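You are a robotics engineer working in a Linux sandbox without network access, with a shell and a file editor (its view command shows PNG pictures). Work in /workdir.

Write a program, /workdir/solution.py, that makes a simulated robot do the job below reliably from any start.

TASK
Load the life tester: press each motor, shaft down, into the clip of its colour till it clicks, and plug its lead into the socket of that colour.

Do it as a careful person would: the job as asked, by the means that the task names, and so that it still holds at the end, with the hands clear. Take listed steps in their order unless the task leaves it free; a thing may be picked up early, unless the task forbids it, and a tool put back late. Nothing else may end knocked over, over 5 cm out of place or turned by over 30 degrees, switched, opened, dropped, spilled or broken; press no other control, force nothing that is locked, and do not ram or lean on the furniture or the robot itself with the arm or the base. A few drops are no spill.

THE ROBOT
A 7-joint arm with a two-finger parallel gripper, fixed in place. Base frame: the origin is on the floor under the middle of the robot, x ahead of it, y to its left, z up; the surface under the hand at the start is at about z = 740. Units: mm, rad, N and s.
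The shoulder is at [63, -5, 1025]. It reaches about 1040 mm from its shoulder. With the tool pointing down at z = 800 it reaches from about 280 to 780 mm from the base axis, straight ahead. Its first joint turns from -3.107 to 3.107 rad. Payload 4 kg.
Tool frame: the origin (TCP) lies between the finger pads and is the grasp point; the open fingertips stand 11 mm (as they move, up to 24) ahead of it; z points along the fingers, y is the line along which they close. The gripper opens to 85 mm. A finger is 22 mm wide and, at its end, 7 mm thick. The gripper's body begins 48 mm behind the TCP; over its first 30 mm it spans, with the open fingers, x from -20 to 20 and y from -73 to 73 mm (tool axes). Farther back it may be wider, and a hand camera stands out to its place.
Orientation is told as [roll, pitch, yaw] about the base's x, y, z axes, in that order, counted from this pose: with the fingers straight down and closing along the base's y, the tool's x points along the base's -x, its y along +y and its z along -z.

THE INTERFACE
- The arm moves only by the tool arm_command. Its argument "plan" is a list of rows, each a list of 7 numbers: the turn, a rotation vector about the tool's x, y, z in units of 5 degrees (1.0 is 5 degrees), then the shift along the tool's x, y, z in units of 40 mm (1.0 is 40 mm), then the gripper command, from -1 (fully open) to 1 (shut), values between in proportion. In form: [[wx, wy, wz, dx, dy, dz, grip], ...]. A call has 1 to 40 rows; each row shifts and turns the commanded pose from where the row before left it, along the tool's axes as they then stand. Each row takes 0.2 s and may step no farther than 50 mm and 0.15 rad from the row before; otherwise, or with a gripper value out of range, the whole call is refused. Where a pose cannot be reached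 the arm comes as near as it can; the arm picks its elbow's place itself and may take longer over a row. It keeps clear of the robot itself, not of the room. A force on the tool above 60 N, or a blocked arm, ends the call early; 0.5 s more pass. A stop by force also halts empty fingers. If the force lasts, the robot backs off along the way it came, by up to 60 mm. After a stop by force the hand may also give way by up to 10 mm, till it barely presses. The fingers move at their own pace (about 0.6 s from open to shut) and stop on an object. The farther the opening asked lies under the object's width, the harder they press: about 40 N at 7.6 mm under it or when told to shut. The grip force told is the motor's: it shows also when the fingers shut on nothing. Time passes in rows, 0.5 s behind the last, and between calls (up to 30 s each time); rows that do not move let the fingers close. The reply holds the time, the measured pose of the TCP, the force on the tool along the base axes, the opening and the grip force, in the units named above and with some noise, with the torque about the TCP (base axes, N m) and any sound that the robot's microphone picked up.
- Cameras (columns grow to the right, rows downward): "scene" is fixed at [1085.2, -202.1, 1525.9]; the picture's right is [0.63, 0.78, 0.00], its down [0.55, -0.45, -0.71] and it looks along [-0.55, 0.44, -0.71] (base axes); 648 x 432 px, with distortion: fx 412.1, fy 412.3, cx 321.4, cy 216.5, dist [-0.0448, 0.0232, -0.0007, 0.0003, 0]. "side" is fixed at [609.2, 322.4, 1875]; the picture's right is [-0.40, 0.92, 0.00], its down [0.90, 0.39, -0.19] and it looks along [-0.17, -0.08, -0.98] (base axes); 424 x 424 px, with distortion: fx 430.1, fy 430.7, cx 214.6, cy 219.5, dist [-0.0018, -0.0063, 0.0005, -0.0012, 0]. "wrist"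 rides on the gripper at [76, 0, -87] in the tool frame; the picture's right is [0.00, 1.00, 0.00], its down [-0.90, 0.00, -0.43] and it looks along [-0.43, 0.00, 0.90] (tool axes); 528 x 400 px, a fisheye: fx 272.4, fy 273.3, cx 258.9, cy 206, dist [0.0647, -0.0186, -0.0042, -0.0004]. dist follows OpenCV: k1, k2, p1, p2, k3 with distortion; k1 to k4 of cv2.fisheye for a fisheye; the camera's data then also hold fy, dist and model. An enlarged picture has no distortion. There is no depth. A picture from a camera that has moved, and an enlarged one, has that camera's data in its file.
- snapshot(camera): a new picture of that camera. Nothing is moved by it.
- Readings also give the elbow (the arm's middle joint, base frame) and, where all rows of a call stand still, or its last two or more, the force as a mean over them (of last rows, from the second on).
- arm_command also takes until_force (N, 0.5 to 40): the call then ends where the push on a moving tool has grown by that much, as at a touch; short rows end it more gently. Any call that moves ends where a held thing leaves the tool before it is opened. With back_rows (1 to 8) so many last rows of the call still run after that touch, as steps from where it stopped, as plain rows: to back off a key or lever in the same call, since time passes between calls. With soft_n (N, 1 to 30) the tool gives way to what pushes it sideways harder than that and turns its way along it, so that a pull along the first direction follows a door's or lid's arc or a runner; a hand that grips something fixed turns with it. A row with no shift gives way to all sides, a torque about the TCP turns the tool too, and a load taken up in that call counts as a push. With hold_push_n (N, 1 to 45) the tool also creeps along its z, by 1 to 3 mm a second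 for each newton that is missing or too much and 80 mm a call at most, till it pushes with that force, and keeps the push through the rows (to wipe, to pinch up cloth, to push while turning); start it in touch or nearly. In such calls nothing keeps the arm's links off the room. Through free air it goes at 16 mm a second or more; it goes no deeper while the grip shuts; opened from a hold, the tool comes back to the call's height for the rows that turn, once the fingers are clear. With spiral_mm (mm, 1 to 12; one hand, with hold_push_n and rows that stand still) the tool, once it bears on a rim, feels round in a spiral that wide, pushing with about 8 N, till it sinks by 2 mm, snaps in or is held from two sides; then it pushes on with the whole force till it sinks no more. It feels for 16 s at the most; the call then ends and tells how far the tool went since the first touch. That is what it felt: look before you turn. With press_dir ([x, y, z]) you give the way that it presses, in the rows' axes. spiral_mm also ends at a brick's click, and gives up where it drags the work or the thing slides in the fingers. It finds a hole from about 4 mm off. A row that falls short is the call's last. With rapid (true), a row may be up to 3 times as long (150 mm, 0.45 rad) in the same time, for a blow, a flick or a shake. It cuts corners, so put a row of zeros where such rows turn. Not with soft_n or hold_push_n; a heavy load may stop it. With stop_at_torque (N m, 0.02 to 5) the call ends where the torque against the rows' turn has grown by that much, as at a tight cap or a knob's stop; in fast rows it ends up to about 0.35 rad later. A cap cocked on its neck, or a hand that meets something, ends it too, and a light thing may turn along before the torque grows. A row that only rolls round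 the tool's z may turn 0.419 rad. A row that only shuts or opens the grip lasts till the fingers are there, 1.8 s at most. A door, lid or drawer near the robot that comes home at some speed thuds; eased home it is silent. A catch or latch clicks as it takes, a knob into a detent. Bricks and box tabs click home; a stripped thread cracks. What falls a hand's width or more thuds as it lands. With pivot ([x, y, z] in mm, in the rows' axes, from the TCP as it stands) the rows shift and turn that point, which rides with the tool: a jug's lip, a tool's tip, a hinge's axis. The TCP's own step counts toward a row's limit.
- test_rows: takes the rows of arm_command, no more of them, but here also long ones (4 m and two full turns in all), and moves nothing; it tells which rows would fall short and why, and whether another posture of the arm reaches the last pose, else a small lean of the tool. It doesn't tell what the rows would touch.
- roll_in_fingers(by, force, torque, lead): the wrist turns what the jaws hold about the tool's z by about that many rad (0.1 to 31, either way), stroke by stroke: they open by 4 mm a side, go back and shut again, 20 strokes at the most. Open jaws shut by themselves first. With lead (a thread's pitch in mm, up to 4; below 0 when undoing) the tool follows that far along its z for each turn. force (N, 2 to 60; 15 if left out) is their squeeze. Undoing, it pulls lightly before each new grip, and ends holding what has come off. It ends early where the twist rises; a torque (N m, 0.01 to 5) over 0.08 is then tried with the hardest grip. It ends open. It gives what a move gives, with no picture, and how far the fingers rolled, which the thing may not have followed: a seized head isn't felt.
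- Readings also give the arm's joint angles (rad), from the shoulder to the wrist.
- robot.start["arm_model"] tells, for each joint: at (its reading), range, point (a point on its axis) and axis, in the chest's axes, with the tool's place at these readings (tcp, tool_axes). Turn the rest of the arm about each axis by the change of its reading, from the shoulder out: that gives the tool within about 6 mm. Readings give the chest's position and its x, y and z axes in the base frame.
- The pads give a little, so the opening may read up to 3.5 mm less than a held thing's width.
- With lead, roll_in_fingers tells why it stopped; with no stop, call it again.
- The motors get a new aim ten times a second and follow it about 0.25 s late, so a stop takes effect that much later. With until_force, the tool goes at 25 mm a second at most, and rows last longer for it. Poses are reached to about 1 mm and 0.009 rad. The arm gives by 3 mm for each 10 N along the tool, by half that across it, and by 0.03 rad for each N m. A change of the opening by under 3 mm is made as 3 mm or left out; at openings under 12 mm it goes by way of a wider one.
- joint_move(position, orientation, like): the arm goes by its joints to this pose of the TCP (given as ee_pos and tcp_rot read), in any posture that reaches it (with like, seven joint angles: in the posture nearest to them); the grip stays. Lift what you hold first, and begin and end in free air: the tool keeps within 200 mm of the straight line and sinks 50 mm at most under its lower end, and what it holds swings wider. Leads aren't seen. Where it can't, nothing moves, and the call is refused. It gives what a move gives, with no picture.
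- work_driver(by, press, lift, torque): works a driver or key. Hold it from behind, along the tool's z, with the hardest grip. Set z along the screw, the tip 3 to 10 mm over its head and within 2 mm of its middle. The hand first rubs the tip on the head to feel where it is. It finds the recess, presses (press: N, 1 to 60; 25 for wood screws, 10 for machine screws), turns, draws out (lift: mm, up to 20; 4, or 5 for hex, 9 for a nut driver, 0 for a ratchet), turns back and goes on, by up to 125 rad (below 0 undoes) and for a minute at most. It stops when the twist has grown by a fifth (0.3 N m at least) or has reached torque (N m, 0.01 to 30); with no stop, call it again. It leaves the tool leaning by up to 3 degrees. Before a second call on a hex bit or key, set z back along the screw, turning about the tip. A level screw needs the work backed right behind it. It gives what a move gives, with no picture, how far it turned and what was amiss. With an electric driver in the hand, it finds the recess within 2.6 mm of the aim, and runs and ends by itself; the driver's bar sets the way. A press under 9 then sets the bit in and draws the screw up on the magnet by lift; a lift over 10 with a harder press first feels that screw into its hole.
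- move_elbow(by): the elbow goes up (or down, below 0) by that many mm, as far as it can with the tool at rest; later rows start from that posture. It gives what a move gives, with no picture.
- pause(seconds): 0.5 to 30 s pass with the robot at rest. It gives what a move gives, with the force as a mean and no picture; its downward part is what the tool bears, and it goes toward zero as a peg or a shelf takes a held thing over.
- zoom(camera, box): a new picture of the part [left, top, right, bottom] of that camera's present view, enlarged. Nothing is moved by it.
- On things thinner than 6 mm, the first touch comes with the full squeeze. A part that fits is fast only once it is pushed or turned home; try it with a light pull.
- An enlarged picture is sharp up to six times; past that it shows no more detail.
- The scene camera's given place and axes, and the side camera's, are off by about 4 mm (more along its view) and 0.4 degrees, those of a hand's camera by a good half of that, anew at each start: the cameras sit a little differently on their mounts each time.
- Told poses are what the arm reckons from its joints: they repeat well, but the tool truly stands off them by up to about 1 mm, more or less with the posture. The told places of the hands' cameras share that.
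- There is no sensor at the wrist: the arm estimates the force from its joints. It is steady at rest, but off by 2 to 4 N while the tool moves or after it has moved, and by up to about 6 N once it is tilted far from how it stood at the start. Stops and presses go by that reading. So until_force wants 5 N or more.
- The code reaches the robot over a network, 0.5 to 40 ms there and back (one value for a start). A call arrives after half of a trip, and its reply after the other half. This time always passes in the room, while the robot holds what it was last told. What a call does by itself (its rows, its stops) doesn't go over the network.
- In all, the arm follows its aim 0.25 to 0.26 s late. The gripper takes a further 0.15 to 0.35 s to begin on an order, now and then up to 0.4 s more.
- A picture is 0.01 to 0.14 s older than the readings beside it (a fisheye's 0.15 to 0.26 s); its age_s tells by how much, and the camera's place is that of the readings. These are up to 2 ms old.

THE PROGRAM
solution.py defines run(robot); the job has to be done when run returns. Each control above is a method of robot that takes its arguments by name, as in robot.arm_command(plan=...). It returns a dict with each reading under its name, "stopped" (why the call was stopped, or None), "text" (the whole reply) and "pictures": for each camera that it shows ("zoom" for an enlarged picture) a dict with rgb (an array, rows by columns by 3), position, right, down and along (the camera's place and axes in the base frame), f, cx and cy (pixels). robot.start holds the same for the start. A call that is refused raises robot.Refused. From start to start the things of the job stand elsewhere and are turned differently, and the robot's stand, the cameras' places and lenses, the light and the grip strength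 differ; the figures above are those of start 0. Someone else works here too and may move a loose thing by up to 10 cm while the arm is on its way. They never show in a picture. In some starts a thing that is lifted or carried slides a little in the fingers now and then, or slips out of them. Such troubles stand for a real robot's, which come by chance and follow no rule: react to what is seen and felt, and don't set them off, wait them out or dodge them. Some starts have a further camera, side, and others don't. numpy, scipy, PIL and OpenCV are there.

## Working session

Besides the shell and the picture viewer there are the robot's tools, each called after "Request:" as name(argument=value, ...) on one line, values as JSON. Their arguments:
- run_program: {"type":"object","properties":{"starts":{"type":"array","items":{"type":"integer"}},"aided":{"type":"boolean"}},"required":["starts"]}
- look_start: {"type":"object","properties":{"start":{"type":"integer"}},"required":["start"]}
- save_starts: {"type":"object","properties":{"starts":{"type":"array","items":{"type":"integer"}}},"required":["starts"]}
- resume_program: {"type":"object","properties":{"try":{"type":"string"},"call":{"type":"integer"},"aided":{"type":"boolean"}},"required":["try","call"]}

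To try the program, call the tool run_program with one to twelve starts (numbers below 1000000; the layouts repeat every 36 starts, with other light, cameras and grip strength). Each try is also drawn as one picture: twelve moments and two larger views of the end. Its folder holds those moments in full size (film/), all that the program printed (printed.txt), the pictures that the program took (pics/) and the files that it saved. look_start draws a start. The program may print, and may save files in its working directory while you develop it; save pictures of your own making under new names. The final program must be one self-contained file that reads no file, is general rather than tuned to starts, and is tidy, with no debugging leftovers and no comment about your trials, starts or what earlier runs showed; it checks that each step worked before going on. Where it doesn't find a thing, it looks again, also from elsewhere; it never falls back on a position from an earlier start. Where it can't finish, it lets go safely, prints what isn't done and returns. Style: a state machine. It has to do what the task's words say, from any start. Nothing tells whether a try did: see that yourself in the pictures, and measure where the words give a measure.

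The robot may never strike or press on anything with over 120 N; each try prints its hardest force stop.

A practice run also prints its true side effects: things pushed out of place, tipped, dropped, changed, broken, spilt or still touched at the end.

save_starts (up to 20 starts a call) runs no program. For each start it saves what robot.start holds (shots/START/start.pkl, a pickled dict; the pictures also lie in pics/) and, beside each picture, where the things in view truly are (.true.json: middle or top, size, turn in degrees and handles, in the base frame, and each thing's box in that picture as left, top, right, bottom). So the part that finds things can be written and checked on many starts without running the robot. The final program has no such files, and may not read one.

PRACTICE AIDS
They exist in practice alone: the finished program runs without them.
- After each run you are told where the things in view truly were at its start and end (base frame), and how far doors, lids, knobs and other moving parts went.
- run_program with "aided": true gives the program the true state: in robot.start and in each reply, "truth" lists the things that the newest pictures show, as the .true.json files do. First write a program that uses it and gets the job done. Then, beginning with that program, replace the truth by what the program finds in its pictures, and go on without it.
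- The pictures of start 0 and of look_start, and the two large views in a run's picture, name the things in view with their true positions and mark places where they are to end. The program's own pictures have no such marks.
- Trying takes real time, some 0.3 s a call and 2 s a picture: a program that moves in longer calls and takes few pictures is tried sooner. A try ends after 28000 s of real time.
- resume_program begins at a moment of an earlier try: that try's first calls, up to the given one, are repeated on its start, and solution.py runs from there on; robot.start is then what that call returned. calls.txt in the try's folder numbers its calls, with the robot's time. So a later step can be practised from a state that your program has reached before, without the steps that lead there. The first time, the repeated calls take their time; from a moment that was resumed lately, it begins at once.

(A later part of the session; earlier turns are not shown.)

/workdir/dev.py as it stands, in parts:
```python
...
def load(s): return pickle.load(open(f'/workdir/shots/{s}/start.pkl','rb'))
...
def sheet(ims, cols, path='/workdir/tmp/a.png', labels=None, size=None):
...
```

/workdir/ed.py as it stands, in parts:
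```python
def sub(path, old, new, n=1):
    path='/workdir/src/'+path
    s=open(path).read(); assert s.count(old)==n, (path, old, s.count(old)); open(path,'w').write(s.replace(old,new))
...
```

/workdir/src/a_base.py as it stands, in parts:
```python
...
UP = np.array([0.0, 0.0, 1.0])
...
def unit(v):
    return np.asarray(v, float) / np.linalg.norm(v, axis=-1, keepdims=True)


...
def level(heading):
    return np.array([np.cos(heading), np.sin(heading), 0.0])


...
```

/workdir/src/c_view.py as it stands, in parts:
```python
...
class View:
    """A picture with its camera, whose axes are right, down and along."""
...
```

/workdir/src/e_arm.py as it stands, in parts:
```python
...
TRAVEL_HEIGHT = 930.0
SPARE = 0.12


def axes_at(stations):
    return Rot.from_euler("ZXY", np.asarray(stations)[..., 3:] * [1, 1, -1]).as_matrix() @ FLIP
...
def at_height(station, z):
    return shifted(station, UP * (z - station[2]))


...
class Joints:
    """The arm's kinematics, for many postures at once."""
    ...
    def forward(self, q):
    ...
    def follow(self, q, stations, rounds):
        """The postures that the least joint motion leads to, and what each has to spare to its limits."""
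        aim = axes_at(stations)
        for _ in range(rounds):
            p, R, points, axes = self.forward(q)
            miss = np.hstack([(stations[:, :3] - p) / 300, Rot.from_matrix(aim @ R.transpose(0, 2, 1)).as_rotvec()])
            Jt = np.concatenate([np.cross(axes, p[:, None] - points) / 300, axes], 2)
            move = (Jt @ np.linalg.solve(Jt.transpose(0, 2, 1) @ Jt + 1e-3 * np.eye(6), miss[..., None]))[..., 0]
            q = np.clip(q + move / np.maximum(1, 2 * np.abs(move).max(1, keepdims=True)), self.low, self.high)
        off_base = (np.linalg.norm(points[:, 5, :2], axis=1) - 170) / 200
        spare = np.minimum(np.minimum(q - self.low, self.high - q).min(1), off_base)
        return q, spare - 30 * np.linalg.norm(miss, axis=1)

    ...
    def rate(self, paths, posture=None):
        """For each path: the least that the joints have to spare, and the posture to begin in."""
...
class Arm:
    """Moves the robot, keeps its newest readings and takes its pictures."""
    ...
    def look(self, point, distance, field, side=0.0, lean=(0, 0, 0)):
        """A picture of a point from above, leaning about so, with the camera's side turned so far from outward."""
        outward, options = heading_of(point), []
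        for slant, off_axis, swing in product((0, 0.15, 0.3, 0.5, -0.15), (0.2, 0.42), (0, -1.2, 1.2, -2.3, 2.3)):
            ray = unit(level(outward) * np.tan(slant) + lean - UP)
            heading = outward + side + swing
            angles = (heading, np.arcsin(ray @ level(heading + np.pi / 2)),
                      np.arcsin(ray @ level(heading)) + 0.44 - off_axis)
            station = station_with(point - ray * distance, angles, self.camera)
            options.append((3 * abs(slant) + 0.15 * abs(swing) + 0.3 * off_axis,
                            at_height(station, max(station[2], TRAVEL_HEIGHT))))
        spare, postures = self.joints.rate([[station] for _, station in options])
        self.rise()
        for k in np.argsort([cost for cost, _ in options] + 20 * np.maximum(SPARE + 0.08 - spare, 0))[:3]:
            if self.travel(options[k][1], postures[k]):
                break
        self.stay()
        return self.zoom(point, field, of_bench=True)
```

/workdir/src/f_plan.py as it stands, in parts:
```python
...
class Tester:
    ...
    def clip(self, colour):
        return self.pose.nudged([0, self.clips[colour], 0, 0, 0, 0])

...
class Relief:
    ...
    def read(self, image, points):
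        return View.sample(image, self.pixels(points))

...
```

```bash
cd /workdir && sed -n 1,40p dev.py; cat > t26.py <<'E'
import pickle,glob,numpy as np,sys
np.set_printoptions(precision=2,suppress=True,linewidth=200)
from collections import Counter
for d in sorted(glob.glob('runs/03[5-8]_start*')):
    try: L=pickle.load(open(d+'/log.pkl','rb'))
    except Exception as e: 
        f=glob.glob(d+'/**/log.pkl',recursive=True)
        if not f: continue
        L=pickle.load(open(f[0],'rb'))
    n=sum(1 for a in L if a[0]=='joint_move'); r=[a for a in L if isinstance(a[2],str)]
    print(d,n,len(r),Counter(a[2][:60] for a in r))
E
python t26.py
```

```text
import pickle, glob, os, sys, json, time
from PIL import Image
for _f in sorted(glob.glob('/workdir/src/[a-y]_*.py')): exec(compile(open(_f).read(),_f,'exec'))
np.set_printoptions(precision=2,suppress=True,linewidth=200)
LAY=list(range(16))+[52]+list(range(17,36))
def load(s): return pickle.load(open(f'/workdir/shots/{s}/start.pkl','rb'))
def tool_of(r): return Pose(r['ee_pos'],Rot.from_euler('xyz',r['tcp_rot']).as_matrix()@np.diag([-1.,1,-1]))
def img(v,g=0.8): return (255*v.rgb**g).astype(np.uint8).copy()
def show(v,shape,pose,im=None,col=(255,0,255),k=1):
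    im=img(v) if im is None else im
    pts=seen_outline(v,shape,pose)[0]
    for u in v.project(pose(pts)) if len(pts) else []:
        cv2.circle(im,tuple(np.round(((u+.5)*k-.5)*16).astype(int)),12,col,-1,cv2.LINE_AA,4)
    return im
def sheet(ims, cols, path='/workdir/tmp/a.png', labels=None, size=None):
    if size: ims=[cv2.resize(i,(size,int(size*i.shape[0]/i.shape[1])),interpolation=cv2.INTER_AREA) for i in ims]
    h=max(i.shape[0] for i in ims); w=max(i.shape[1] for i in ims)
    rows=(len(ims)+cols-1)//cols
    out=np.zeros((rows*h,cols*w,3),np.uint8)
    for k,i in enumerate(ims):
        r,c=divmod(k,cols); out[r*h:r*h+i.shape[0],c*w:c*w+i.shape[1]]=i
        if labels is not None:
            for col,t in (((0,0,0),3),((255,255,0),1)): cv2.putText(out,str(labels[k]),(c*w+3,r*h+14),cv2.FONT_HERSHEY_SIMPLEX,0.45,col,t,cv2.LINE_AA)
    Image.fromarray(out).save(path)
def readlog(run):
    L=pickle.load(open(glob.glob(f'/workdir/runs/{run}*/log.pkl')[0] if not os.path.isdir(f'/workdir/runs/{run}') else f'/workdir/runs/{run}/log.pkl','rb'))
    for n,kw,r in L:
        if isinstance(r,dict):
            for p in r.get('pictures',{}).values(): p['rgb']=cv2.imdecode(p['rgb'],1)
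    return L
def views(L):
    st=L[0][2]; T=tool_in(st); cam=camera_place(View(st['pictures']['wrist'],T(CAMERA)),T); out=[]; tint=None
    for k,(n,kw,r) in enumerate(L):
        if not isinstance(r,dict): continue
        if 'ee_pos' in r: last=r
        if n=='zoom' and kw['camera']=='wrist':
            tint=tint_of(r['pictures']['zoom']) if tint is None else tint
            T=tool_in(last); v=View(r['pictures']['zoom'],T(cam),T,last['width'],tint); v.k=k; v.truth=r.get('truth'); out.append(v)
    return out
def dbg(*a): pass
runs/035_start10 104 0 Counter()
runs/035_start11 113 1 Counter({'REFUSED it found no way there; nothing moved': 1})
runs/035_start3 83 1 Counter({'REFUSED it found no way there; nothing moved': 1})
runs/035_start4 62 1 Counter({'REFUSED it found no way there; nothing moved': 1})
runs/035_start5 62 1 Counter({'REFUSED it found no way there; nothing moved': 1})
runs/035_start6 62 1 Counter({'REFUSED it found no way there; nothing moved': 1})
runs/035_start7 100 0 Counter()
runs/035_start8 109 0 Counter()
runs/036_start12 107 1 Counter({'REFUSED it found no way there; nothing moved': 1})
runs/036_start9 97 0 Counter()
runs/037_start13 58 0 Counter()
runs/037_start14 62 1 Counter({'REFUSED it found no way there; nothing moved': 1})
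runs/037_start15 111 2 Counter({'REFUSED it found no way there; nothing moved': 2})
runs/037_start17 258 74 Counter({'REFUSED it found no way there; nothing moved': 74})
runs/037_start18 61 0 Counter()
runs/037_start19 53 0 Counter()
runs/037_start20 75 1 Counter({'REFUSED it found no way there; nothing moved': 1})
runs/037_start52 63 1 Counter({'REFUSED it found no way there; nothing moved': 1})
runs/038_start15 70 2 Counter({'REFUSED it found no way there; nothing moved': 2})
runs/038_start17 206 49 Counter({'REFUSED it found no way there; nothing moved': 49})
runs/038_start21 85 15 Counter({'REFUSED it found no way there; nothing moved': 15})
runs/038_start22 80 3 Counter({'REFUSED it found no way there; nothing moved': 3})
runs/038_start23 117 9 Counter({'REFUSED it found no way there; nothing moved': 9})
runs/038_start24 81 0 Counter()
runs/038_start25 58 0 Counter()
runs/038_start26 63 1 Counter({'REFUSED it found no way there; nothing moved': 1})
```

```bash
cd /workdir && cat > t27.py <<'E'
import pickle,glob,numpy as np,sys
np.set_printoptions(precision=2,suppress=True,linewidth=200)
d=sys.argv[1]; a,b=int(sys.argv[2]),int(sys.argv[3])
L=pickle.load(open(f'runs/{d}/log.pkl','rb'))
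last=L[0][2]
for k,(n,kw,r) in enumerate(L):
    if a<=k<=b and n=='joint_move':
        print(k,'from',np.round(last['ee_pos']).astype(int),np.array(last['joint angles']),'to',np.round(kw['position']).astype(int),np.array(kw['like']), 'REF' if isinstance(r,str) else 'ok')
    if isinstance(r,dict) and 'ee_pos' in r: last=r
print(L[0][2]['arm_model']['range'])
E
python t27.py 038_start21 270 310; python t27.py 038_start23 635 665
```

```text
277 from [482 368 930] [ 0.28  0.94 -1.04  1.16  0.76  1.48  2.73] to [202 430 939] [ 1.28  0.31  0.01  1.9   0.04  0.7  -0.16] ok
280 from [202 430 939] [ 1.24  0.31 -0.04  1.9   0.07  0.7  -0.19] to [ 51 317 930] [ 1.76  0.15 -0.34  2.29  0.78  0.81 -1.36] REF
281 from [202 430 939] [ 1.24  0.31 -0.04  1.9   0.07  0.7  -0.19] to [ 101  362 1000] [ 1.45  0.11 -0.23  1.94  0.32  1.   -0.63] ok
282 from [ 101  362 1000] [ 1.47  0.11 -0.21  1.95  0.32  1.   -0.63] to [ 51 317 930] [ 1.76  0.15 -0.34  2.29  0.78  0.81 -1.36] REF
283 from [ 101  362 1000] [ 1.47  0.11 -0.21  1.95  0.32  1.   -0.63] to [  78  339 1000] [ 1.6   0.07 -0.28  2.04  0.49  1.02 -0.89] REF
284 from [ 101  362 1000] [ 1.47  0.11 -0.21  1.95  0.32  1.   -0.63] to [ 41 296 930] [ 1.63  0.19 -0.41  2.16  0.51  0.95 -1.08] REF
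285 from [ 101  362 1000] [ 1.47  0.11 -0.21  1.95  0.32  1.   -0.63] to [  66  330 1000] [ 1.54  0.09 -0.31  1.97  0.37  1.09 -0.78] REF
286 from [ 101  362 1000] [ 1.47  0.11 -0.21  1.95  0.32  1.   -0.63] to [  82  346 1000] [ 1.5   0.1  -0.26  1.96  0.34  1.05 -0.7 ] ok
287 from [  82  346 1000] [ 1.52  0.1  -0.24  1.96  0.34  1.04 -0.7 ] to [  66  330 1000] [ 1.54  0.09 -0.31  1.97  0.37  1.09 -0.78] REF
288 from [  82  346 1000] [ 1.52  0.1  -0.24  1.96  0.34  1.04 -0.7 ] to [101 335 933] [1.65 0.09 0.08 2.22 0.23 0.63 0.72] ok
291 from [101 335 934] [1.57 0.09 0.   2.22 0.23 0.63 0.71] to [  1 464 930] [ 2.13  0.46  0.24  1.76  0.38  0.91 -0.67] REF
292 from [101 335 934] [1.57 0.09 0.   2.22 0.23 0.63 0.71] to [  61  403 1000] [1.84 0.18 0.1  1.86 0.27 0.99 0.09] REF
293 from [101 335 934] [1.57 0.09 0.   2.22 0.23 0.63 0.71] to [  84  372 1000] [1.7  0.09 0.05 1.96 0.23 0.93 0.44] ok
294 from [  84  373 1000] [ 1.63  0.09 -0.03  1.96  0.24  0.93  0.43] to [  61  403 1000] [1.84 0.18 0.1  1.86 0.27 0.99 0.09] REF
295 from [  84  373 1000] [ 1.63  0.09 -0.03  1.96  0.24  0.93  0.43] to [ -6 443 937] [ 2.03  0.53  0.16  1.58  0.25  1.19 -0.55] REF
296 from [  84  373 1000] [ 1.63  0.09 -0.03  1.96  0.24  0.93  0.43] to [  44  413 1000] [ 1.83  0.28  0.06  1.71  0.24  1.14 -0.04] REF
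297 from [  84  373 1000] [ 1.63  0.09 -0.03  1.96  0.24  0.93  0.43] to [  66  393 1001] [1.73 0.18 0.02 1.84 0.24 1.04 0.19] REF
298 from [  84  373 1000] [ 1.63  0.09 -0.03  1.96  0.24  0.93  0.43] to [ 49 492 938] [1.72 0.49 0.07 1.58 0.11 1.02 0.92] REF
299 from [  84  373 1000] [ 1.63  0.09 -0.03  1.96  0.24  0.93  0.43] to [  67  434 1000] [1.67 0.26 0.02 1.72 0.17 1.05 0.69] REF
300 from [  84  373 1000] [ 1.63  0.09 -0.03  1.96  0.24  0.93  0.43] to [  76  403 1001] [ 1.65  0.18 -0.01  1.84  0.21  0.99  0.56] ok
301 from [  76  404 1001] [ 1.61  0.18 -0.05  1.84  0.21  0.99  0.56] to [  67  434 1000] [1.67 0.26 0.02 1.72 0.17 1.05 0.69] REF
304 from [  76  404 1001] [ 1.61  0.18 -0.05  1.84  0.21  0.99  0.56] to [147 307 930] [ 1.56  0.23 -0.28  2.21  0.75  0.94 -2.71] ok
307 from [146 307 930] [ 1.56  0.23 -0.28  2.21  0.75  0.94 -2.7 ] to [171 474 930] [ 1.44  0.47 -0.24  1.77  0.7   0.93 -0.91] ok
310 from [171 474 930] [ 1.43  0.47 -0.25  1.77  0.7   0.93 -0.92] to [225 485 932] [ 1.24  0.61 -0.    1.39  0.01  1.19 -2.61] ok
[[-3.05433, 3.05433], [-2.19911, 2.19911], [-3.05433, 3.05433], [0.03491, 2.53073], [-3.05433, 3.05433], [-2.04204, 2.04204], [-3.05433, 3.05433]]
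639 from [570 276 930] [ 0.78  0.82  0.63  1.1  -0.44  1.4  -2.57] to [302 328 938] [ 0.96  0.21  0.01  2.04  0.05  0.65 -0.16] ok
642 from [302 328 937] [ 0.92  0.22 -0.04  2.04  0.06  0.65 -0.17] to [131 272 930] [ 2.13  0.21  0.3   2.24  0.57  0.95 -2.64] REF
643 from [302 328 937] [ 0.92  0.22 -0.04  2.04  0.06  0.65 -0.17] to [ 184  302 1000] [ 1.52  0.08  0.11  1.97  0.28  1.1  -1.32] ok
644 from [ 184  302 1000] [ 1.41  0.08 -0.01  1.96  0.28  1.1  -1.33] to [131 272 930] [ 2.13  0.21  0.3   2.24  0.57  0.95 -2.64] REF
645 from [ 184  302 1000] [ 1.41  0.08 -0.01  1.96  0.28  1.1  -1.33] to [ 154  288 1000] [ 1.77  0.08  0.14  2.02  0.41  1.17 -1.93] ok
646 from [ 154  287 1000] [ 1.69  0.08  0.05  2.02  0.41  1.17 -1.93] to [131 272 930] [ 2.13  0.21  0.3   2.24  0.57  0.95 -2.64] REF
647 from [ 154  287 1000] [ 1.69  0.08  0.05  2.02  0.41  1.17 -1.93] to [107 279 930] [ 1.39  0.12 -0.43  2.25  0.53  0.87 -2.56] ok
650 from [108 279 930] [ 1.43  0.11 -0.38  2.25  0.53  0.86 -2.55] to [101 352 930] [ 1.6   0.24 -0.3   2.16  0.74  0.85 -1.22] REF
651 from [108 279 930] [ 1.43  0.11 -0.38  2.25  0.53  0.86 -2.55] to [ 107  316 1000] [ 1.45  0.05 -0.37  2.06  0.49  1.06 -1.67] ok
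652 from [ 107  316 1000] [ 1.37  0.05 -0.46  2.06  0.49  1.06 -1.67] to [101 352 930] [ 1.6   0.24 -0.3   2.16  0.74  0.85 -1.22] REF
653 from [ 107  316 1000] [ 1.37  0.05 -0.46  2.06  0.49  1.06 -1.67] to [ 108  337 1000] [ 1.46  0.09 -0.38  2.04  0.55  1.05 -1.34] ok
654 from [108 337 999] [ 1.37  0.1  -0.49  2.04  0.56  1.05 -1.36] to [101 352 930] [ 1.6   0.24 -0.3   2.16  0.74  0.85 -1.22] REF
655 from [108 337 999] [ 1.37  0.1  -0.49  2.04  0.56  1.05 -1.36] to [ 88 333 930] [ 1.93  0.27  0.18  2.04  0.35  0.96 -0.82] REF
656 from [108 337 999] [ 1.37  0.1  -0.49  2.04  0.56  1.05 -1.36] to [  97  334 1000] [ 1.64  0.12 -0.16  1.95  0.42  1.13 -1.01] REF
657 from [108 337 999] [ 1.37  0.1  -0.49  2.04  0.56  1.05 -1.36] to [ 103  336 1000] [ 1.5   0.11 -0.32  1.99  0.49  1.09 -1.18] ok
658 from [ 104  336 1000] [ 1.49  0.11 -0.34  1.99  0.49  1.09 -1.18] to [  97  334 1000] [ 1.64  0.12 -0.16  1.95  0.42  1.13 -1.01] REF
659 from [ 104  336 1000] [ 1.49  0.11 -0.34  1.99  0.49  1.09 -1.18] to [156 363 934] [1.5  0.19 0.08 2.07 0.19 0.72 0.79] ok
662 from [156 363 934] [1.43 0.2  0.01 2.07 0.2  0.72 0.78] to [230 344 930] [ 1.27  0.22 -0.24  2.2   0.86  0.7  -1.23] ok
665 from [230 344 930] [ 1.27  0.23 -0.24  2.2   0.87  0.71 -1.24] to [323 229 934] [ 1.5   0.19  0.72  2.13  0.08  0.74 -2.62] ok
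[[-3.05433, 3.05433], [-2.19911, 2.19911], [-3.05433, 3.05433], [0.03491, 2.53073], [-3.05433, 3.05433], [-2.04204, 2.04204], [-3.05433, 3.05433]]
```

```bash
cd /workdir && cat > t28.py <<'E'
from dev import *
ims=[]
for s in (21,23,17):
    st=load(s)
    ims.append(np.asarray(st['pictures']['scene']['rgb'],np.uint8))
    print(s, st['pictures']['scene']['position'], list(st['pictures']))
sheet(ims,2)
E
python t28.py; python t27.py 038_start17 170 235 | cut -c1-170 | head -60
```

```text
21 [1046.1 -150.2 1483.4] ['scene', 'wrist', 'side']
23 [ 723.1 -596.9 1520.6] ['scene', 'wrist', 'side']
17 [ 435.4 -418.5 1486.4] ['scene', 'wrist', 'side']
175 from [676 243 930] [ 0.38  0.97  0.01  0.67 -0.    1.5   0.93] to [128 380 934] [ 1.44  0.18  0.02  2.1   0.07  0.63 -0.23] ok
178 from [128 381 934] [ 1.37  0.18 -0.07  2.09  0.11  0.64 -0.28] to [-20 283 930] [ 1.95  0.19 -0.38  2.2   0.6   0.96 -1.26] REF
179 from [128 381 934] [ 1.37  0.18 -0.07  2.09  0.11  0.64 -0.28] to [  31  323 1000] [ 1.61  0.06 -0.26  1.98  0.26  1.06 -0.63] REF
180 from [128 381 934] [ 1.37  0.18 -0.07  2.09  0.11  0.64 -0.28] to [  70  356 1000] [ 1.48  0.07 -0.17  1.96  0.16  0.97 -0.42] ok
181 from [  70  356 1001] [ 1.49  0.07 -0.16  1.96  0.16  0.97 -0.42] to [  31  323 1000] [ 1.61  0.06 -0.26  1.98  0.26  1.06 -0.63] REF
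182 from [  70  356 1001] [ 1.49  0.07 -0.16  1.96  0.16  0.97 -0.42] to [-28 261 930] [ 2.3   0.22  0.13  2.09  0.28  1.05 -0.91] REF
183 from [  70  356 1001] [ 1.49  0.07 -0.16  1.96  0.16  0.97 -0.42] to [   8  312 1000] [ 1.89  0.09 -0.02  1.94  0.2   1.15 -0.63] REF
184 from [  70  356 1001] [ 1.49  0.07 -0.16  1.96  0.16  0.97 -0.42] to [  36  335 1000] [ 1.69  0.08 -0.09  1.95  0.18  1.06 -0.53] ok
185 from [  36  334 1000] [ 1.69  0.08 -0.09  1.95  0.18  1.06 -0.53] to [   8  312 1000] [ 1.89  0.09 -0.02  1.94  0.2   1.15 -0.63] REF
186 from [  36  334 1000] [ 1.69  0.08 -0.09  1.95  0.18  1.06 -0.53] to [ 33 307 933] [1.86 0.11 0.06 2.16 0.19 0.81 0.7 ] REF
187 from [  36  334 1000] [ 1.69  0.08 -0.09  1.95  0.18  1.06 -0.53] to [  34  322 1000] [ 1.77  0.05 -0.01  1.98  0.17  1.06  0.11] ok
188 from [  34  322 1000] [ 1.64  0.05 -0.15  1.98  0.18  1.06  0.1 ] to [ 33 307 933] [1.86 0.11 0.06 2.16 0.19 0.81 0.7 ] REF
189 from [  34  322 1000] [ 1.64  0.05 -0.15  1.98  0.18  1.06  0.1 ] to [  33  317 1000] [ 1.75  0.04 -0.04  1.99  0.17  1.06  0.43] ok
190 from [  33  317 1001] [ 1.62  0.04 -0.18  1.99  0.17  1.06  0.42] to [ 33 307 933] [1.86 0.11 0.06 2.16 0.19 0.81 0.7 ] REF
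193 from [  33  317 1000] [ 1.62  0.04 -0.18  1.99  0.17  1.06  0.42] to [-68 420 930] [ 2.25  0.44  0.19  1.76  0.33  0.99 -0.65] REF
194 from [  33  317 1000] [ 1.62  0.04 -0.18  1.99  0.17  1.06  0.42] to [ -10  374 1000] [ 1.93  0.21  0.01  1.81  0.24  1.13 -0.08] REF
195 from [  33  317 1000] [ 1.62  0.04 -0.18  1.99  0.17  1.06  0.42] to [  13  346 1001] [ 1.78  0.13 -0.08  1.9   0.21  1.09  0.17] REF
196 from [  33  317 1000] [ 1.62  0.04 -0.18  1.99  0.17  1.06  0.42] to [-73 399 937] [ 2.16  0.52  0.13  1.59  0.2   1.25 -0.54] REF
197 from [  33  317 1000] [ 1.62  0.04 -0.18  1.99  0.17  1.06  0.42] to [ -15  365 1000] [ 1.89  0.25 -0.02  1.74  0.18  1.24 -0.05] REF
198 from [  33  317 1000] [ 1.62  0.04 -0.18  1.99  0.17  1.06  0.42] to [  11  342 1002] [ 1.76  0.15 -0.1   1.86  0.18  1.15  0.19] REF
199 from [  33  317 1000] [ 1.62  0.04 -0.18  1.99  0.17  1.06  0.42] to [-18 455 936] [1.83 0.48 0.05 1.6  0.08 1.09 0.96] REF
200 from [  33  317 1000] [ 1.62  0.04 -0.18  1.99  0.17  1.06  0.42] to [   7  389 1000] [ 1.73  0.24 -0.07  1.74  0.12  1.15  0.7 ] REF
201 from [  33  317 1000] [ 1.62  0.04 -0.18  1.99  0.17  1.06  0.42] to [  20  353 1002] [ 1.67  0.14 -0.12  1.87  0.15  1.11  0.56] REF
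204 from [  33  317 1000] [ 1.62  0.04 -0.18  1.99  0.17  1.06  0.42] to [ 65 287 930] [ 2.27  0.32  0.27  2.1   0.46  1.08 -2.52] REF
205 from [  33  317 1000] [ 1.62  0.04 -0.18  1.99  0.17  1.06  0.42] to [  47  298 1000] [ 1.95  0.12  0.04  1.95  0.3   1.23 -1.  ] REF
206 from [  33  317 1000] [ 1.62  0.04 -0.18  1.99  0.17  1.06  0.42] to [  39  306 1000] [ 1.79  0.08 -0.07  1.96  0.24  1.15 -0.29] REF
207 from [  33  317 1000] [ 1.62  0.04 -0.18  1.99  0.17  1.06  0.42] to [ 40 292 930] [ 1.65  0.24 -0.39  2.1   0.48  1.04 -2.54] REF
208 from [  33  317 1000] [ 1.62  0.04 -0.18  1.99  0.17  1.06  0.42] to [  37  302 1000] [ 1.62  0.09 -0.29  1.96  0.29  1.17 -1.  ] REF
209 from [  33  317 1000] [ 1.62  0.04 -0.18  1.99  0.17  1.06  0.42] to [  35  309 1000] [ 1.62  0.07 -0.23  1.97  0.23  1.12 -0.29] REF
210 from [  33  317 1000] [ 1.62  0.04 -0.18  1.99  0.17  1.06  0.42] to [168 282 936] [1.34 0.14 0.04 2.12 0.13 0.89 1.92] ok
213 from [168 282 936] [1.34 0.13 0.04 2.12 0.12 0.89 1.92] to [ 99 430 930] [ 1.95  0.4   0.25  1.87  0.41  0.88 -0.74] REF
214 from [168 282 936] [1.34 0.13 0.04 2.12 0.12 0.89 1.92] to [ 148  354 1000] [1.64 0.17 0.13 1.86 0.25 1.11 0.64] ok
215 from [ 148  354 1000] [1.58 0.17 0.06 1.86 0.26 1.11 0.63] to [ 99 430 930] [ 1.95  0.4   0.25  1.87  0.41  0.88 -0.74] REF
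216 from [ 148  354 1000] [1.58 0.17 0.06 1.86 0.26 1.11 0.63] to [ 128  394 1000] [ 1.77  0.24  0.15  1.79  0.32  1.1  -0.02] ok
217 from [ 128  394 1000] [ 1.72  0.24  0.09  1.79  0.34  1.11 -0.03] to [ 99 430 930] [ 1.95  0.4   0.25  1.87  0.41  0.88 -0.74] REF
218 from [ 128  394 1000] [ 1.72  0.24  0.09  1.79  0.34  1.11 -0.03] to [ 86 411 931] [ 1.84  0.46  0.16  1.71  0.26  1.12 -0.62] REF
219 from [ 128  394 1000] [ 1.72  0.24  0.09  1.79  0.34  1.11 -0.03] to [ 107  405 1000] [ 1.78  0.31  0.12  1.69  0.29  1.21 -0.29] REF
220 from [ 128  394 1000] [ 1.72  0.24  0.09  1.79  0.34  1.11 -0.03] to [ 118  400 1000] [ 1.75  0.28  0.11  1.74  0.32  1.16 -0.16] REF
221 from [ 128  394 1000] [ 1.72  0.24  0.09  1.79  0.34  1.11 -0.03] to [156 443 934] [1.49 0.41 0.07 1.73 0.12 0.94 0.9 ] ok
224 from [156 443 934] [1.46 0.41 0.02 1.73 0.15 0.95 0.88] to [  6 539 930] [ 1.97  0.64  0.18  1.4   0.26  1.12 -0.47] REF
225 from [156 443 934] [1.46 0.41 0.02 1.73 0.15 0.95 0.88] to [  91  497 1000] [1.71 0.46 0.1  1.43 0.19 1.22 0.24] REF
226 from [156 443 934] [1.46 0.41 0.02 1.73 0.15 0.95 0.88] to [ 126  473 1000] [1.58 0.41 0.06 1.51 0.17 1.19 0.58] ok
227 from [ 126  474 1000] [1.58 0.41 0.06 1.51 0.16 1.18 0.58] to [  91  497 1000] [1.71 0.46 0.1  1.43 0.19 1.22 0.24] REF
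228 from [ 126  474 1000] [1.58 0.41 0.06 1.51 0.16 1.18 0.58] to [ -2 519 939] [ 1.9   0.74  0.13  1.18  0.18  1.43 -0.41] ok
231 from [ -2 518 939] [ 1.91  0.74  0.15  1.18  0.17  1.43 -0.4 ] to [190 322 930] [ 1.34  0.19 -0.3   2.24  0.8   0.78 -1.28] REF
232 from [ -2 518 939] [ 1.91  0.74  0.15  1.18  0.17  1.43 -0.4 ] to [ 132  435 1000] [ 1.61  0.39 -0.09  1.6   0.45  1.27 -0.76] ok
233 from [ 132  435 1001] [ 1.6   0.39 -0.11  1.6   0.46  1.27 -0.76] to [190 322 930] [ 1.34  0.19 -0.3   2.24  0.8   0.78 -1.28] ok
[[-3.05433, 3.05433], [-2.19911, 2.19911], [-3.05433, 3.05433], [0.03491, 2.53073], [-3.05433, 3.05433], [-2.04204, 2.04204], [-3.05433, 3.05433]]
```

View /workdir/tmp/a.png

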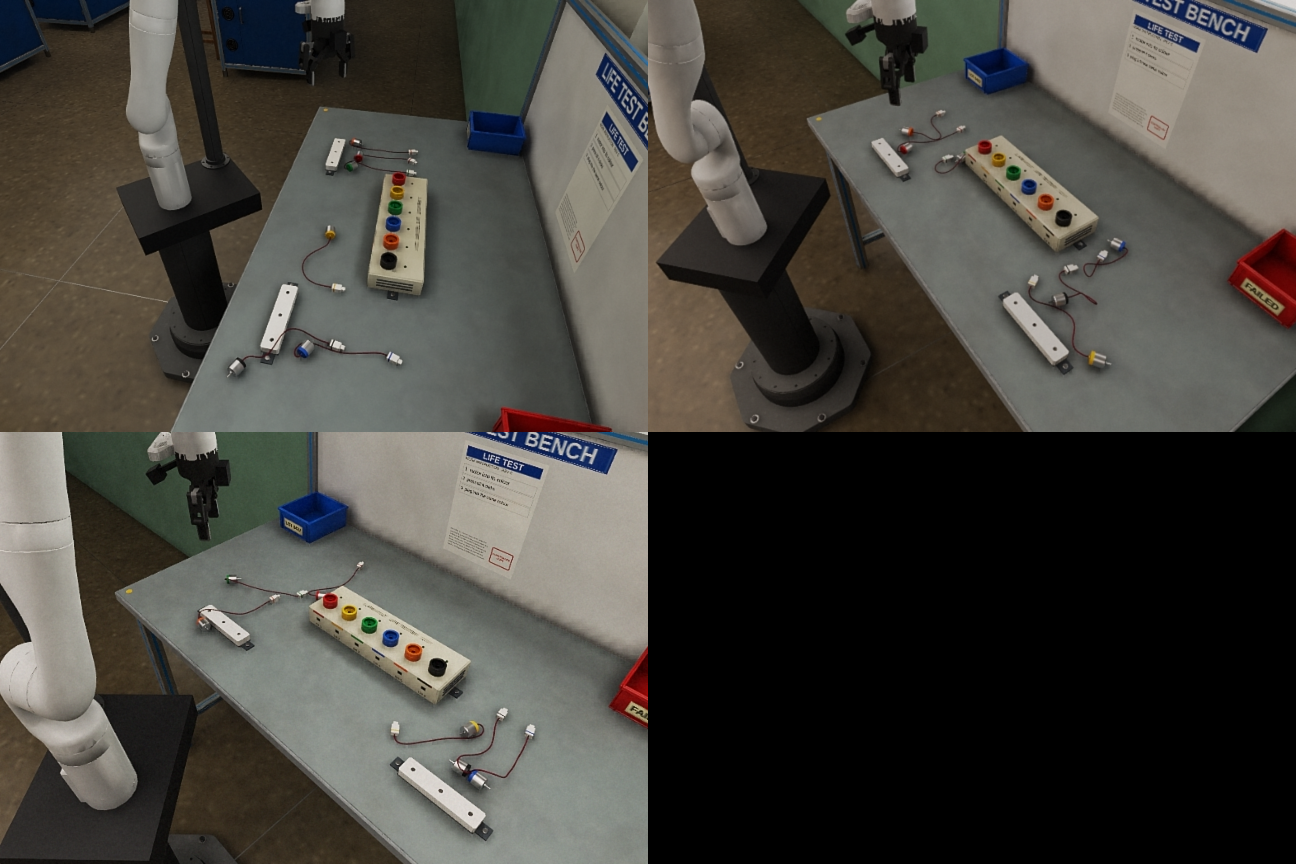

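```bash
cd /workdir && cat > t28.py <<'E'
from dev import *
st=load(21); v=View(st['pictures']['scene'])
print('foot',v.at_height(np.array([[215.,163]]),740), 'base',v.at_height(np.array([[174.,200]]),740))
for z in (900,1100,1300): print(z,v.at_height(np.array([[190.,0]]),z))
rows=[]
for d in sorted(glob.glob('runs/03[78]_start*')):
    L=pickle.load(open(d+'/log.pkl','rb')); J=Joints(L[0][2]); last=L[0][2]
    for n,kw,r in L:
        if n=='joint_move':
            q=np.array([kw['like']]); p,R,pts,ax=J.forward(q)
            rows.append((isinstance(r,str),p[0],R[0],pts[0],q[0],np.array(last['joint angles']),d))
        if isinstance(r,dict) and 'ee_pos' in r: last=r
pickle.dump(rows,open('tmp/jm.pkl','wb'))
E
python t28.py; cat > t29.py <<'E'
from dev import *
rows=pickle.load(open('tmp/jm.pkl','rb'))
ref=np.array([r[0] for r in rows]); P=np.array([r[3] for r in rows]); T=np.array([r[1] for r in rows])
def segd(a,b,m):
    a,b=a[:,:2],b[:,:2]; t=np.clip(((m-a)*(b-a)).sum(1)/((b-a)**2).sum(1),0,1); return np.linalg.norm(a+t[:,None]*(b-a)-m,axis=1)
best=[]
for mx in range(-140,60,10):
  for my in range(100,330,10):
    m=np.array([mx,my]); d=np.min([segd(P[:,1],P[:,3],m),segd(P[:,3],P[:,5],m),segd(P[:,5],T,m)],0)
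    for th in range(50,220,5): best.append((((d<th)!=ref).sum(),mx,my,th))
best.sort(); print(len(ref),ref.sum(),best[:8])
_,mx,my,th=best[0]; m=np.array([mx,my]); d=np.min([segd(P[:,1],P[:,3],m),segd(P[:,3],P[:,5],m),segd(P[:,5],T,m)],0)
for k in np.where((d<th)!=ref)[0]: print(ref[k],round(d[k]),T[k].round(),rows[k][4],rows[k][5],rows[k][6][5:])
E
python t29.py
```

```text
foot [[-50.08 171.25 740.  ]] base [[ 58.2    3.41 740.  ]]
900 [[-1290.23   570.61   900.  ]]
1100 [[-489.29  323.5  1100.  ]]
1300 [[ 311.64   76.4  1300.  ]]
1501 158 [(np.int64(41), -90, 160, 135), (np.int64(41), -80, 160, 125), (np.int64(41), -70, 160, 115), (np.int64(41), -60, 160, 105), (np.int64(41), -50, 160, 95), (np.int64(41), -20, 170, 65), (np.int64(42), -130, 200, 170), (np.int64(42), -100, 160, 145)]
True 219 [ 476. -275. 1049.] [-0.93  0.5  -0.19  1.28 -0.3   1.43 -1.41] [-0.73  0.86  0.18  0.62  0.26  1.66  1.61] 037_start14
True 221 [ 561. -103. 1053.] [-0.51  0.43 -0.17  1.35 -0.28  1.29 -1.76] [-0.13  0.68  0.05  0.76  0.14  1.41  2.6 ] 037_start15
True 217 [ 108. -599. 1109.] [-1.24  0.54  0.16  1.    0.25  1.39  2.12] [-1.54  0.41 -0.19  1.25 -0.18  1.18 -2.42] 037_start15
True 224 [ 455.  320. 1033.] [ 0.14  0.68 -0.3   1.21 -0.5   1.54 -1.45] [-0.12  0.22 -0.57  1.73  0.38  0.53  2.48] 037_start17
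False 119 [  38.  334. 1000.] [ 1.69  0.08 -0.08  1.95  0.17  1.07 -0.51] [ 1.49  0.07 -0.14  1.96  0.14  0.97 -0.4 ] 037_start17
False 115 [  35.  323. 1000.] [ 1.77  0.05 -0.01  1.98  0.16  1.06  0.12] [ 1.68  0.08 -0.09  1.95  0.17  1.06 -0.51] 037_start17
False 114 [  33.  318. 1000.] [ 1.74  0.04 -0.04  1.99  0.16  1.05  0.44] [ 1.63  0.05 -0.15  1.98  0.17  1.05  0.12] 037_start17
False 133 [ 128.  394. 1000.] [ 1.76  0.24  0.15  1.8   0.32  1.1  -0.02] [1.58 0.17 0.06 1.86 0.26 1.11 0.64] 037_start17
False 133 [  91.  497. 1000.] [1.71 0.46 0.09 1.44 0.19 1.22 0.25] [1.58 0.41 0.06 1.51 0.16 1.18 0.58] 037_start17
False 95 [ -2. 519. 939.] [ 1.9   0.74  0.13  1.18  0.18  1.43 -0.41] [1.69 0.46 0.06 1.44 0.21 1.22 0.23] 037_start17
True 216 [ 189.  545. 1052.] [ 1.04  0.66 -0.18  0.99 -0.29  1.55 -1.44] [1.27 0.39 0.04 1.26 0.21 1.14 2.55] 037_start17
False 135 [  -5.  526. 1013.] [ 1.69  0.54 -0.    1.24  0.    1.34 -0.12] [ 1.69  0.54 -0.01  1.27  0.01  1.3  -0.12] 037_start17
True 135 [  -5.  525. 1045.] [ 1.69  0.52 -0.    1.16  0.    1.44 -0.12] [ 1.69  0.54 -0.01  1.24  0.01  1.34 -0.12] 037_start17
False 134 [ 191.  505. 1000.] [ 1.76  0.31  0.34  1.79  0.32  0.68 -0.62] [ 1.39  0.41  0.01  1.76  0.04  0.74 -0.17] 037_start17
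False 105 [ 16. 486. 930.] [ 1.85  0.75  0.1   1.2   0.17  1.51 -1.48] [ 1.67  0.61  0.14  1.42  0.18  1.09 -1.49] 037_start17
True 224 [ 397.  409. 1109.] [ 0.39  0.67 -0.66  0.89 -0.01  1.7  -1.56] [1.61 0.75 0.13 0.65 0.31 1.7  1.72] 037_start17
False 82 [-42. 519. 940.] [ 1.97  0.76  0.13  1.13  0.17  1.47 -0.39] [1.64 0.38 0.   1.78 0.15 0.96 0.85] 037_start17
False 93 [  7. 595. 947.] [1.91 0.94 0.18 0.78 0.25 1.63 1.11] [ 1.96  0.76  0.12  1.13  0.18  1.47 -0.4 ] 037_start17
True 224 [ 487.  280. 1109.] [ 0.24  0.48 -0.18  1.11 -0.31  1.56 -1.56] [0.56 0.52 0.09 1.26 0.21 1.66 0.72] 037_start20
True 222 [ 574.   47. 1049.] [-0.25  0.52 -0.19  1.24 -0.3   1.42 -1.47] [-0.79  0.56 -0.4   1.04  0.44  1.26  2.51] 037_start52
True 221 [ 561. -103. 1053.] [-0.51  0.43 -0.17  1.36 -0.28  1.29 -1.75] [-0.12  0.68  0.08  0.77  0.12  1.4   2.61] 038_start15
True 217 [  59. -529. 1049.] [-1.25  0.51  0.18  1.25  0.3   1.37  1.59] [-1.47  0.4  -0.11  1.26 -0.21  1.2  -2.4 ] 038_start15
False 117 [  36.  335. 1000.] [ 1.69  0.08 -0.09  1.95  0.18  1.06 -0.53] [ 1.49  0.07 -0.16  1.96  0.16  0.97 -0.42] 038_start17
False 114 [  34.  322. 1000.] [ 1.77  0.05 -0.01  1.98  0.17  1.06  0.11] [ 1.69  0.08 -0.09  1.95  0.18  1.06 -0.53] 038_start17
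False 113 [  33.  317. 1000.] [ 1.75  0.04 -0.04  1.99  0.17  1.06  0.43] [ 1.64  0.05 -0.15  1.98  0.18  1.06  0.1 ] 038_start17
False 132 [ 128.  394. 1000.] [ 1.77  0.24  0.15  1.79  0.32  1.1  -0.02] [1.58 0.17 0.06 1.86 0.26 1.11 0.63] 038_start17
False 95 [ -2. 519. 939.] [ 1.9   0.74  0.13  1.18  0.18  1.43 -0.41] [1.58 0.41 0.06 1.51 0.16 1.18 0.58] 038_start17
True 158 [190. 322. 930.] [ 1.34  0.19 -0.3   2.24  0.8   0.78 -1.28] [ 1.91  0.74  0.15  1.18  0.17  1.43 -0.4 ] 038_start17
False 100 [172. 618. 957.] [ 1.88  0.88  0.36  1.06  0.47  1.29 -1.75] [ 1.39  0.57 -0.01  1.48  0.04  0.85 -0.14] 038_start17
False 127 [  82.  346. 1000.] [ 1.5   0.1  -0.26  1.96  0.34  1.05 -0.7 ] [ 1.47  0.11 -0.21  1.95  0.32  1.   -0.63] 038_start21
True 138 [  67.  434. 1000.] [1.67 0.26 0.02 1.72 0.17 1.05 0.69] [ 1.63  0.09 -0.03  1.96  0.24  0.93  0.43] 038_start21
True 138 [  67.  434. 1000.] [1.67 0.26 0.02 1.72 0.17 1.05 0.69] [ 1.61  0.18 -0.05  1.84  0.21  0.99  0.56] 038_start21
False 122 [147. 307. 930.] [ 1.56  0.23 -0.28  2.21  0.75  0.94 -2.71] [ 1.61  0.18 -0.05  1.84  0.21  0.99  0.56] 038_start21
True 222 [ 469. -281. 1052.] [-0.26  0.36  0.16  1.47  0.34  1.21  1.77] [-0.87  0.58 -0.09  0.97 -0.2   1.29 -2.44] 038_start22
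True 221 [ 494.  -62. 1047.] [-0.45  0.44  0.25  1.57 -0.77  1.54 -0.95] [-0.51  0.68 -0.03  0.96  0.75  1.3   1.76] 038_start22
True 224 [ 559.  349. 1109.] [ 0.36  0.6  -0.16  0.92 -0.26  1.44 -2.06] [0.73 0.73 0.16 0.69 0.28 1.69 1.7 ] 038_start22
False 120 [107. 279. 930.] [ 1.39  0.12 -0.43  2.25  0.53  0.87 -2.56] [ 1.69  0.08  0.05  2.02  0.41  1.17 -1.93] 038_start23
False 111 [ 107.  316. 1000.] [ 1.45  0.05 -0.37  2.06  0.49  1.06 -1.67] [ 1.43  0.11 -0.38  2.25  0.53  0.86 -2.55] 038_start23
False 112 [ 108.  337. 1000.] [ 1.46  0.09 -0.38  2.04  0.55  1.05 -1.34] [ 1.37  0.05 -0.46  2.06  0.49  1.06 -1.67] 038_start23
False 117 [ 103.  336. 1000.] [ 1.5   0.11 -0.32  1.99  0.49  1.09 -1.18] [ 1.37  0.1  -0.49  2.04  0.56  1.05 -1.36] 038_start23
True 224 [ 485.  424. 1106.] [ 0.44  0.54 -0.21  1.08 -0.35  1.31 -1.99] [-0.    0.56 -0.86  1.23  0.71  1.11  2.48] 038_start26
```

```bash
cd /workdir && cp -r src src_old6 && cat > tmp/e.py <<'E'
exec(open('ed.py').read())
sub('e_arm.py','''SPARE = 0.12
''','''SPARE = 0.12
# Where the mast of the robot's stand rises, which the arm has to keep off.
MAST = np.array([-55.0, 165.0])
''')
sub('e_arm.py','''        spare = np.minimum(np.minimum(q - self.low, self.high - q).min(1), off_base)
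''','''        links = np.concatenate([np.linspace(points[:, 3], points[:, 5], 5), p[None]])
        off_mast = (np.linalg.norm(links[..., :2] - MAST, axis=2).min(0) - 85) / 200
        spare = np.min([(q - self.low).min(1), (self.high - q).min(1), off_base, off_mast], 0)
''')
E
cat ed.py; python tmp/e.py; cat > t29.py <<'E'
from dev import *
rows=pickle.load(open('tmp/jm.pkl','rb'))
ref=np.array([r[0] for r in rows]); P=np.array([r[3] for r in rows]); T=np.array([r[1] for r in rows])
links=np.concatenate([np.linspace(P[:,3],P[:,5],5),T[None]]); d=np.linalg.norm(links[...,:2]-MAST,axis=2).min(0)
for a,b in ((0,80),(80,90),(90,100),(100,110),(110,120),(120,130),(130,150),(150,180),(180,999)):
    m=(d>=a)&(d<b); print(a,b,m.sum(),ref[m].sum())
E
python t29.py
```

```text
def sub(path, old, new, n=1):
    path='/workdir/src/'+path
    s=open(path).read(); assert s.count(old)==n, (path, old, s.count(old)); open(path,'w').write(s.replace(old,new))
def between(path, a, b, new):
    path='/workdir/src/'+path
    s=open(path).read(); assert s.count(a)==1, (a, s.count(a)); i=s.index(a); j=s.index(b,i); open(path,'w').write(s[:i]+new+s[j:])
0 80 96 96
80 90 28 17
90 100 27 23
100 110 23 7
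110 120 12 0
120 130 18 1
130 150 27 0
150 180 48 0
180 999 1222 14
```

```bash
cd /workdir && cat > tmp/e.py <<'E'
exec(open('ed.py').read())
sub('e_arm.py','''        for slant, off_axis, swing in product((0, 0.15, 0.3, 0.5, -0.15), (0.2, 0.42), (0, -1.2, 1.2, -2.3, 2.3)):
            ray = unit(level(outward) * np.tan(slant) + lean - UP)
''','''        slants = [(slant, 0) for slant in (0, 0.15, 0.3, 0.5, -0.15)] + [(0.3, 1.57), (0.55, 1.57)]
        for (slant, across), off_axis, swing in product(slants, (0.2, 0.42), (0, -1.2, 1.2, -2.3, 2.3)):
            ray = unit(level(outward + across) * np.tan(slant) + lean - UP)
''')
E
python tmp/e.py; cat > t30.py <<'E'
from dev import *
st=load(21)
class R:
    start=st
    class Refused(Exception): pass
a=Arm(R())
class A(Arm):
    def rise(s): return True
    def stay(s,*a): pass
    def zoom(s,*a,**k): pass
    def travel(s,station,posture,splits=2):
        sp,_=s.joints.rate([[station]]); print('   ',station,posture,sp); return True
a.__class__=A
for p in ((0,400),(50,350),(-50,500),(100,300),(150,450),(100,600)):
    t=time.time(); print(p); a.look(np.array([*p,746.]),290,200,lean=0.35*level(0.3)); print(time.time()-t)
E
python t30.py; grep -v REFUSED runs/038_start21/log.txt | awk -F'[][]' '$2>=150 && $2<=275' | cut -c1-170 | head -90
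```

```text
(0, 400)
    [-96.87 418.2  930.    -0.73   0.29   0.41] [ 2.73  0.87  1.09  1.44 -0.28  1.41 -2.48] [0.33]
0.058938026428222656
(50, 350)
    [-41.79 373.21 930.    -0.87   0.31   0.37] [ 1.56  0.72 -0.92  1.64  0.76  1.56  2.67] [0.35]
0.05956220626831055
(-50, 500)
    [-153.74  458.3   930.      0.47   -0.06    0.57] [ 2.72  0.78  0.73  1.42  0.08  1.2  -1.67] [0.33]
0.056864023208618164
(100, 300)
    [ 15.43 328.3  930.    -1.05   0.33   0.31] [ 1.36  0.61 -0.98  1.85  0.72  1.44  2.54] [0.29]
0.059032440185546875
(150, 450)
    [ 40.41 430.17 930.     0.05   0.08   0.57] [ 2.75  0.82  1.28  1.8  -0.25  0.97 -1.47] [0.3]
0.05629897117614746
(100, 600)
    [ 34.11 529.47 930.     1.41  -0.3    0.39] [ 1.45  0.58 -0.63  1.72  0.99  0.99 -1.09] [0.35]
0.06075429916381836
[151] plug yellow (array([-158.2,   16.8,  -62.8]), 0.6, 1.51) 0.92
[151] > plan_plug
[151] plan yellow 7 0.8 [27.  -5.   3.2  3.1  0.   0. ] turn 2.5 lean 0.0
[154] hover [-0.7  0.7 -0.5] 748.4 pitch 0.0 roll 1.52 0.82
[154] roll in True
[158] down [0.7 0.1 0. ] [-3.  -0.6 -0.2]
[159] width 15.1
[159] > carry_plug
[162] > insert_plug
[163] in_fingers [5.8 3.4] [18.7  9.5] [3.4 0.3 0.9] -0.01
[163] reach -8.5
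[163] insert socket [-0.8  0.6 -0.3] 0.83 lead False
[163]   can [6.1] [16.9]
[166]   ! stopped in row 9: the force on the tool changed by as much as was asked; the commanded pose now lies on the row's line, as far along as the tool got
[166]   entered [2.3 0.3 0.5] [-2.   1.1 -0.8]
[166]   entered [2.3 0.3 0.5] [-2.   1.1 -0.8]
[167]   ! heard: snap | stopped in row 15: the force on the tool changed by as much as was asked; the commanded pose now lies on the row's line, as far along as the tool 
[167]   push [388.2 450.6 786.5] [-1.6  0.1  1.5] True
[167]   push [388.2 450.6 786.5] [-1.6  0.1  1.5] True
[167]   eased [388.2 450.6 786.5] [-1.6  0.1  1.5] True
[167] > plugged
[169] truth [([396.0, 457.0, 767.0], -45.0)] 0
[169] > choose
[169] > find_motor
[173] motor green [211.1 501.6 752.3] (array([212.1, 490.2, 752.3]), 0.64)
[173] > plan_motor
[173] lead side 1.0 1.0
[173] plan green 5 1.2 [32.  16.   8.8  0.   0.   0.6] turn 0.0 lean -2.3
[176] hover [ 0.8 -0.5  0.8] 753.1 pitch 0.01 roll -0.0 0.69
[178] down [-0.2 -0.5 -0.3] [-2.5 -0.4 -0.2]
[179] width 24.4
[180]   ! stopped in row 2: the held thing left the tool (=)
[180] > dropped
[183] SETBACK green dropped 31.9
[183] > choose
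[183] > find_motor
[187] motor green [211.3 502.6 752.3] (array([218.6, 466.1, 752.2]), 0.66)
[187] > plan_motor
[187] lead side 1.0 1.0
[187] plan green 5 0.9 [38 33  6  0  0  0] turn 0.0 lean -2.43
[190] hover [-0.2  0.4  0.4] 752.6 pitch -0.04 roll -0.0 0.56
[192] down [-0.7  0.2 -0.3] [-1.   1.3 -1.3]
[193] width 24.4
[194]   ! stopped in row 1: the held thing left the tool (=)
[194] > dropped
[198] SETBACK green dropped 37.5
[198] > choose
[198] > find_motor
[202] motor green [220.7 477.9 752.3] (array([220.8, 465.8, 752.6]), 0.69)
[202] > plan_motor
[202] lead side 1.0 1.0
[202] plan green 5 0.6 [38 25  6  0  0  0] turn 0.0 lean -2.43
[205] hover [-0.  -1.  -0.1] 752.5 pitch -0.03 roll 0.0 0.59
[207] down [-0.3  0.  -0.5] [-1.4 -0.2 -0.1]
[208] width 24.1
[209]   ! stopped in row 1: the held thing left the tool (=)
[209] > dropped
[213] SETBACK green dropped 38.1
[213] > choose
[213] > find_motor
[217] motor blue [664.8  60.1 752.3] (array([668.7,  49.5, 752.6]), 0.71)
[217] > plan_motor
[217] lead side 1.0 1.0
[217] plan blue 5 1.3 [38.  16.   8.8  0.   0.   0.6] turn 0.0 lean -2.02
[220] hover [-0.1 -1.1 -0.1] 752.5 pitch 0.0 roll -0.0 0.73
[222] down [-0.2  0.3 -0.6] [-2.3  0.5  0.7]
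[223] width 24.4
[227] > carry_motor
[230] > stand_motor
[231] in_fingers [8.7 5.8] [8.7 5.7] [ 0.6 -0.3 -1.5] 0.0
[231] reach 15.8
[231] stand clip [1.2 0.7 0.3] 1.0
[231]   can [9.] [5.9]
[234]   ! stopped in row 12: the force on the tool changed by as much as was asked; the commanded pose now lies on the row's line, as far along as the tool got
[234]   sunk [-0.6  0.6 -7.4] [-3.3  1.  -2.1]
[234]   sunk [-0.6  0.6 -7.4] [-3.3  1.  -2.1]
[234]   sunk [-0.6  0.6 -7.4] [-3.3  1.  -2.1]
[236] > turn_motor
[240] in clip [ 0.  -0.4  1. ] 0.65 twist -2.09 (0, 0, 0.0)
[243] width 24.4 [-0.8  1.7  1.2]
[247] width 24.9 [-1.7 -0.1  0.8]
[250] > press_motor
[252]   ! heard: snap | stopped in row 15: the force on the tool changed by as much as was asked; the commanded pose now lies on the row's line, as far along as the tool 
[252]   push [516.1 403.4 853.5] [-4.1 -0.6  5. ] True
[252]   push [516.1 403.4 853.5] [-4.1 -0.6  5. ] True
[252]   eased [516.1 403.4 853.5] [-4.1 -0.6  5. ] True
[255] truth [([517.0, 402.0, 810.0], 24.0)] True
[255] > choose
[255] > find_plug
[259] plug blue (array([-187.8,  -19.6,  -64.1]), 0.68, 0.03) 0.96
```

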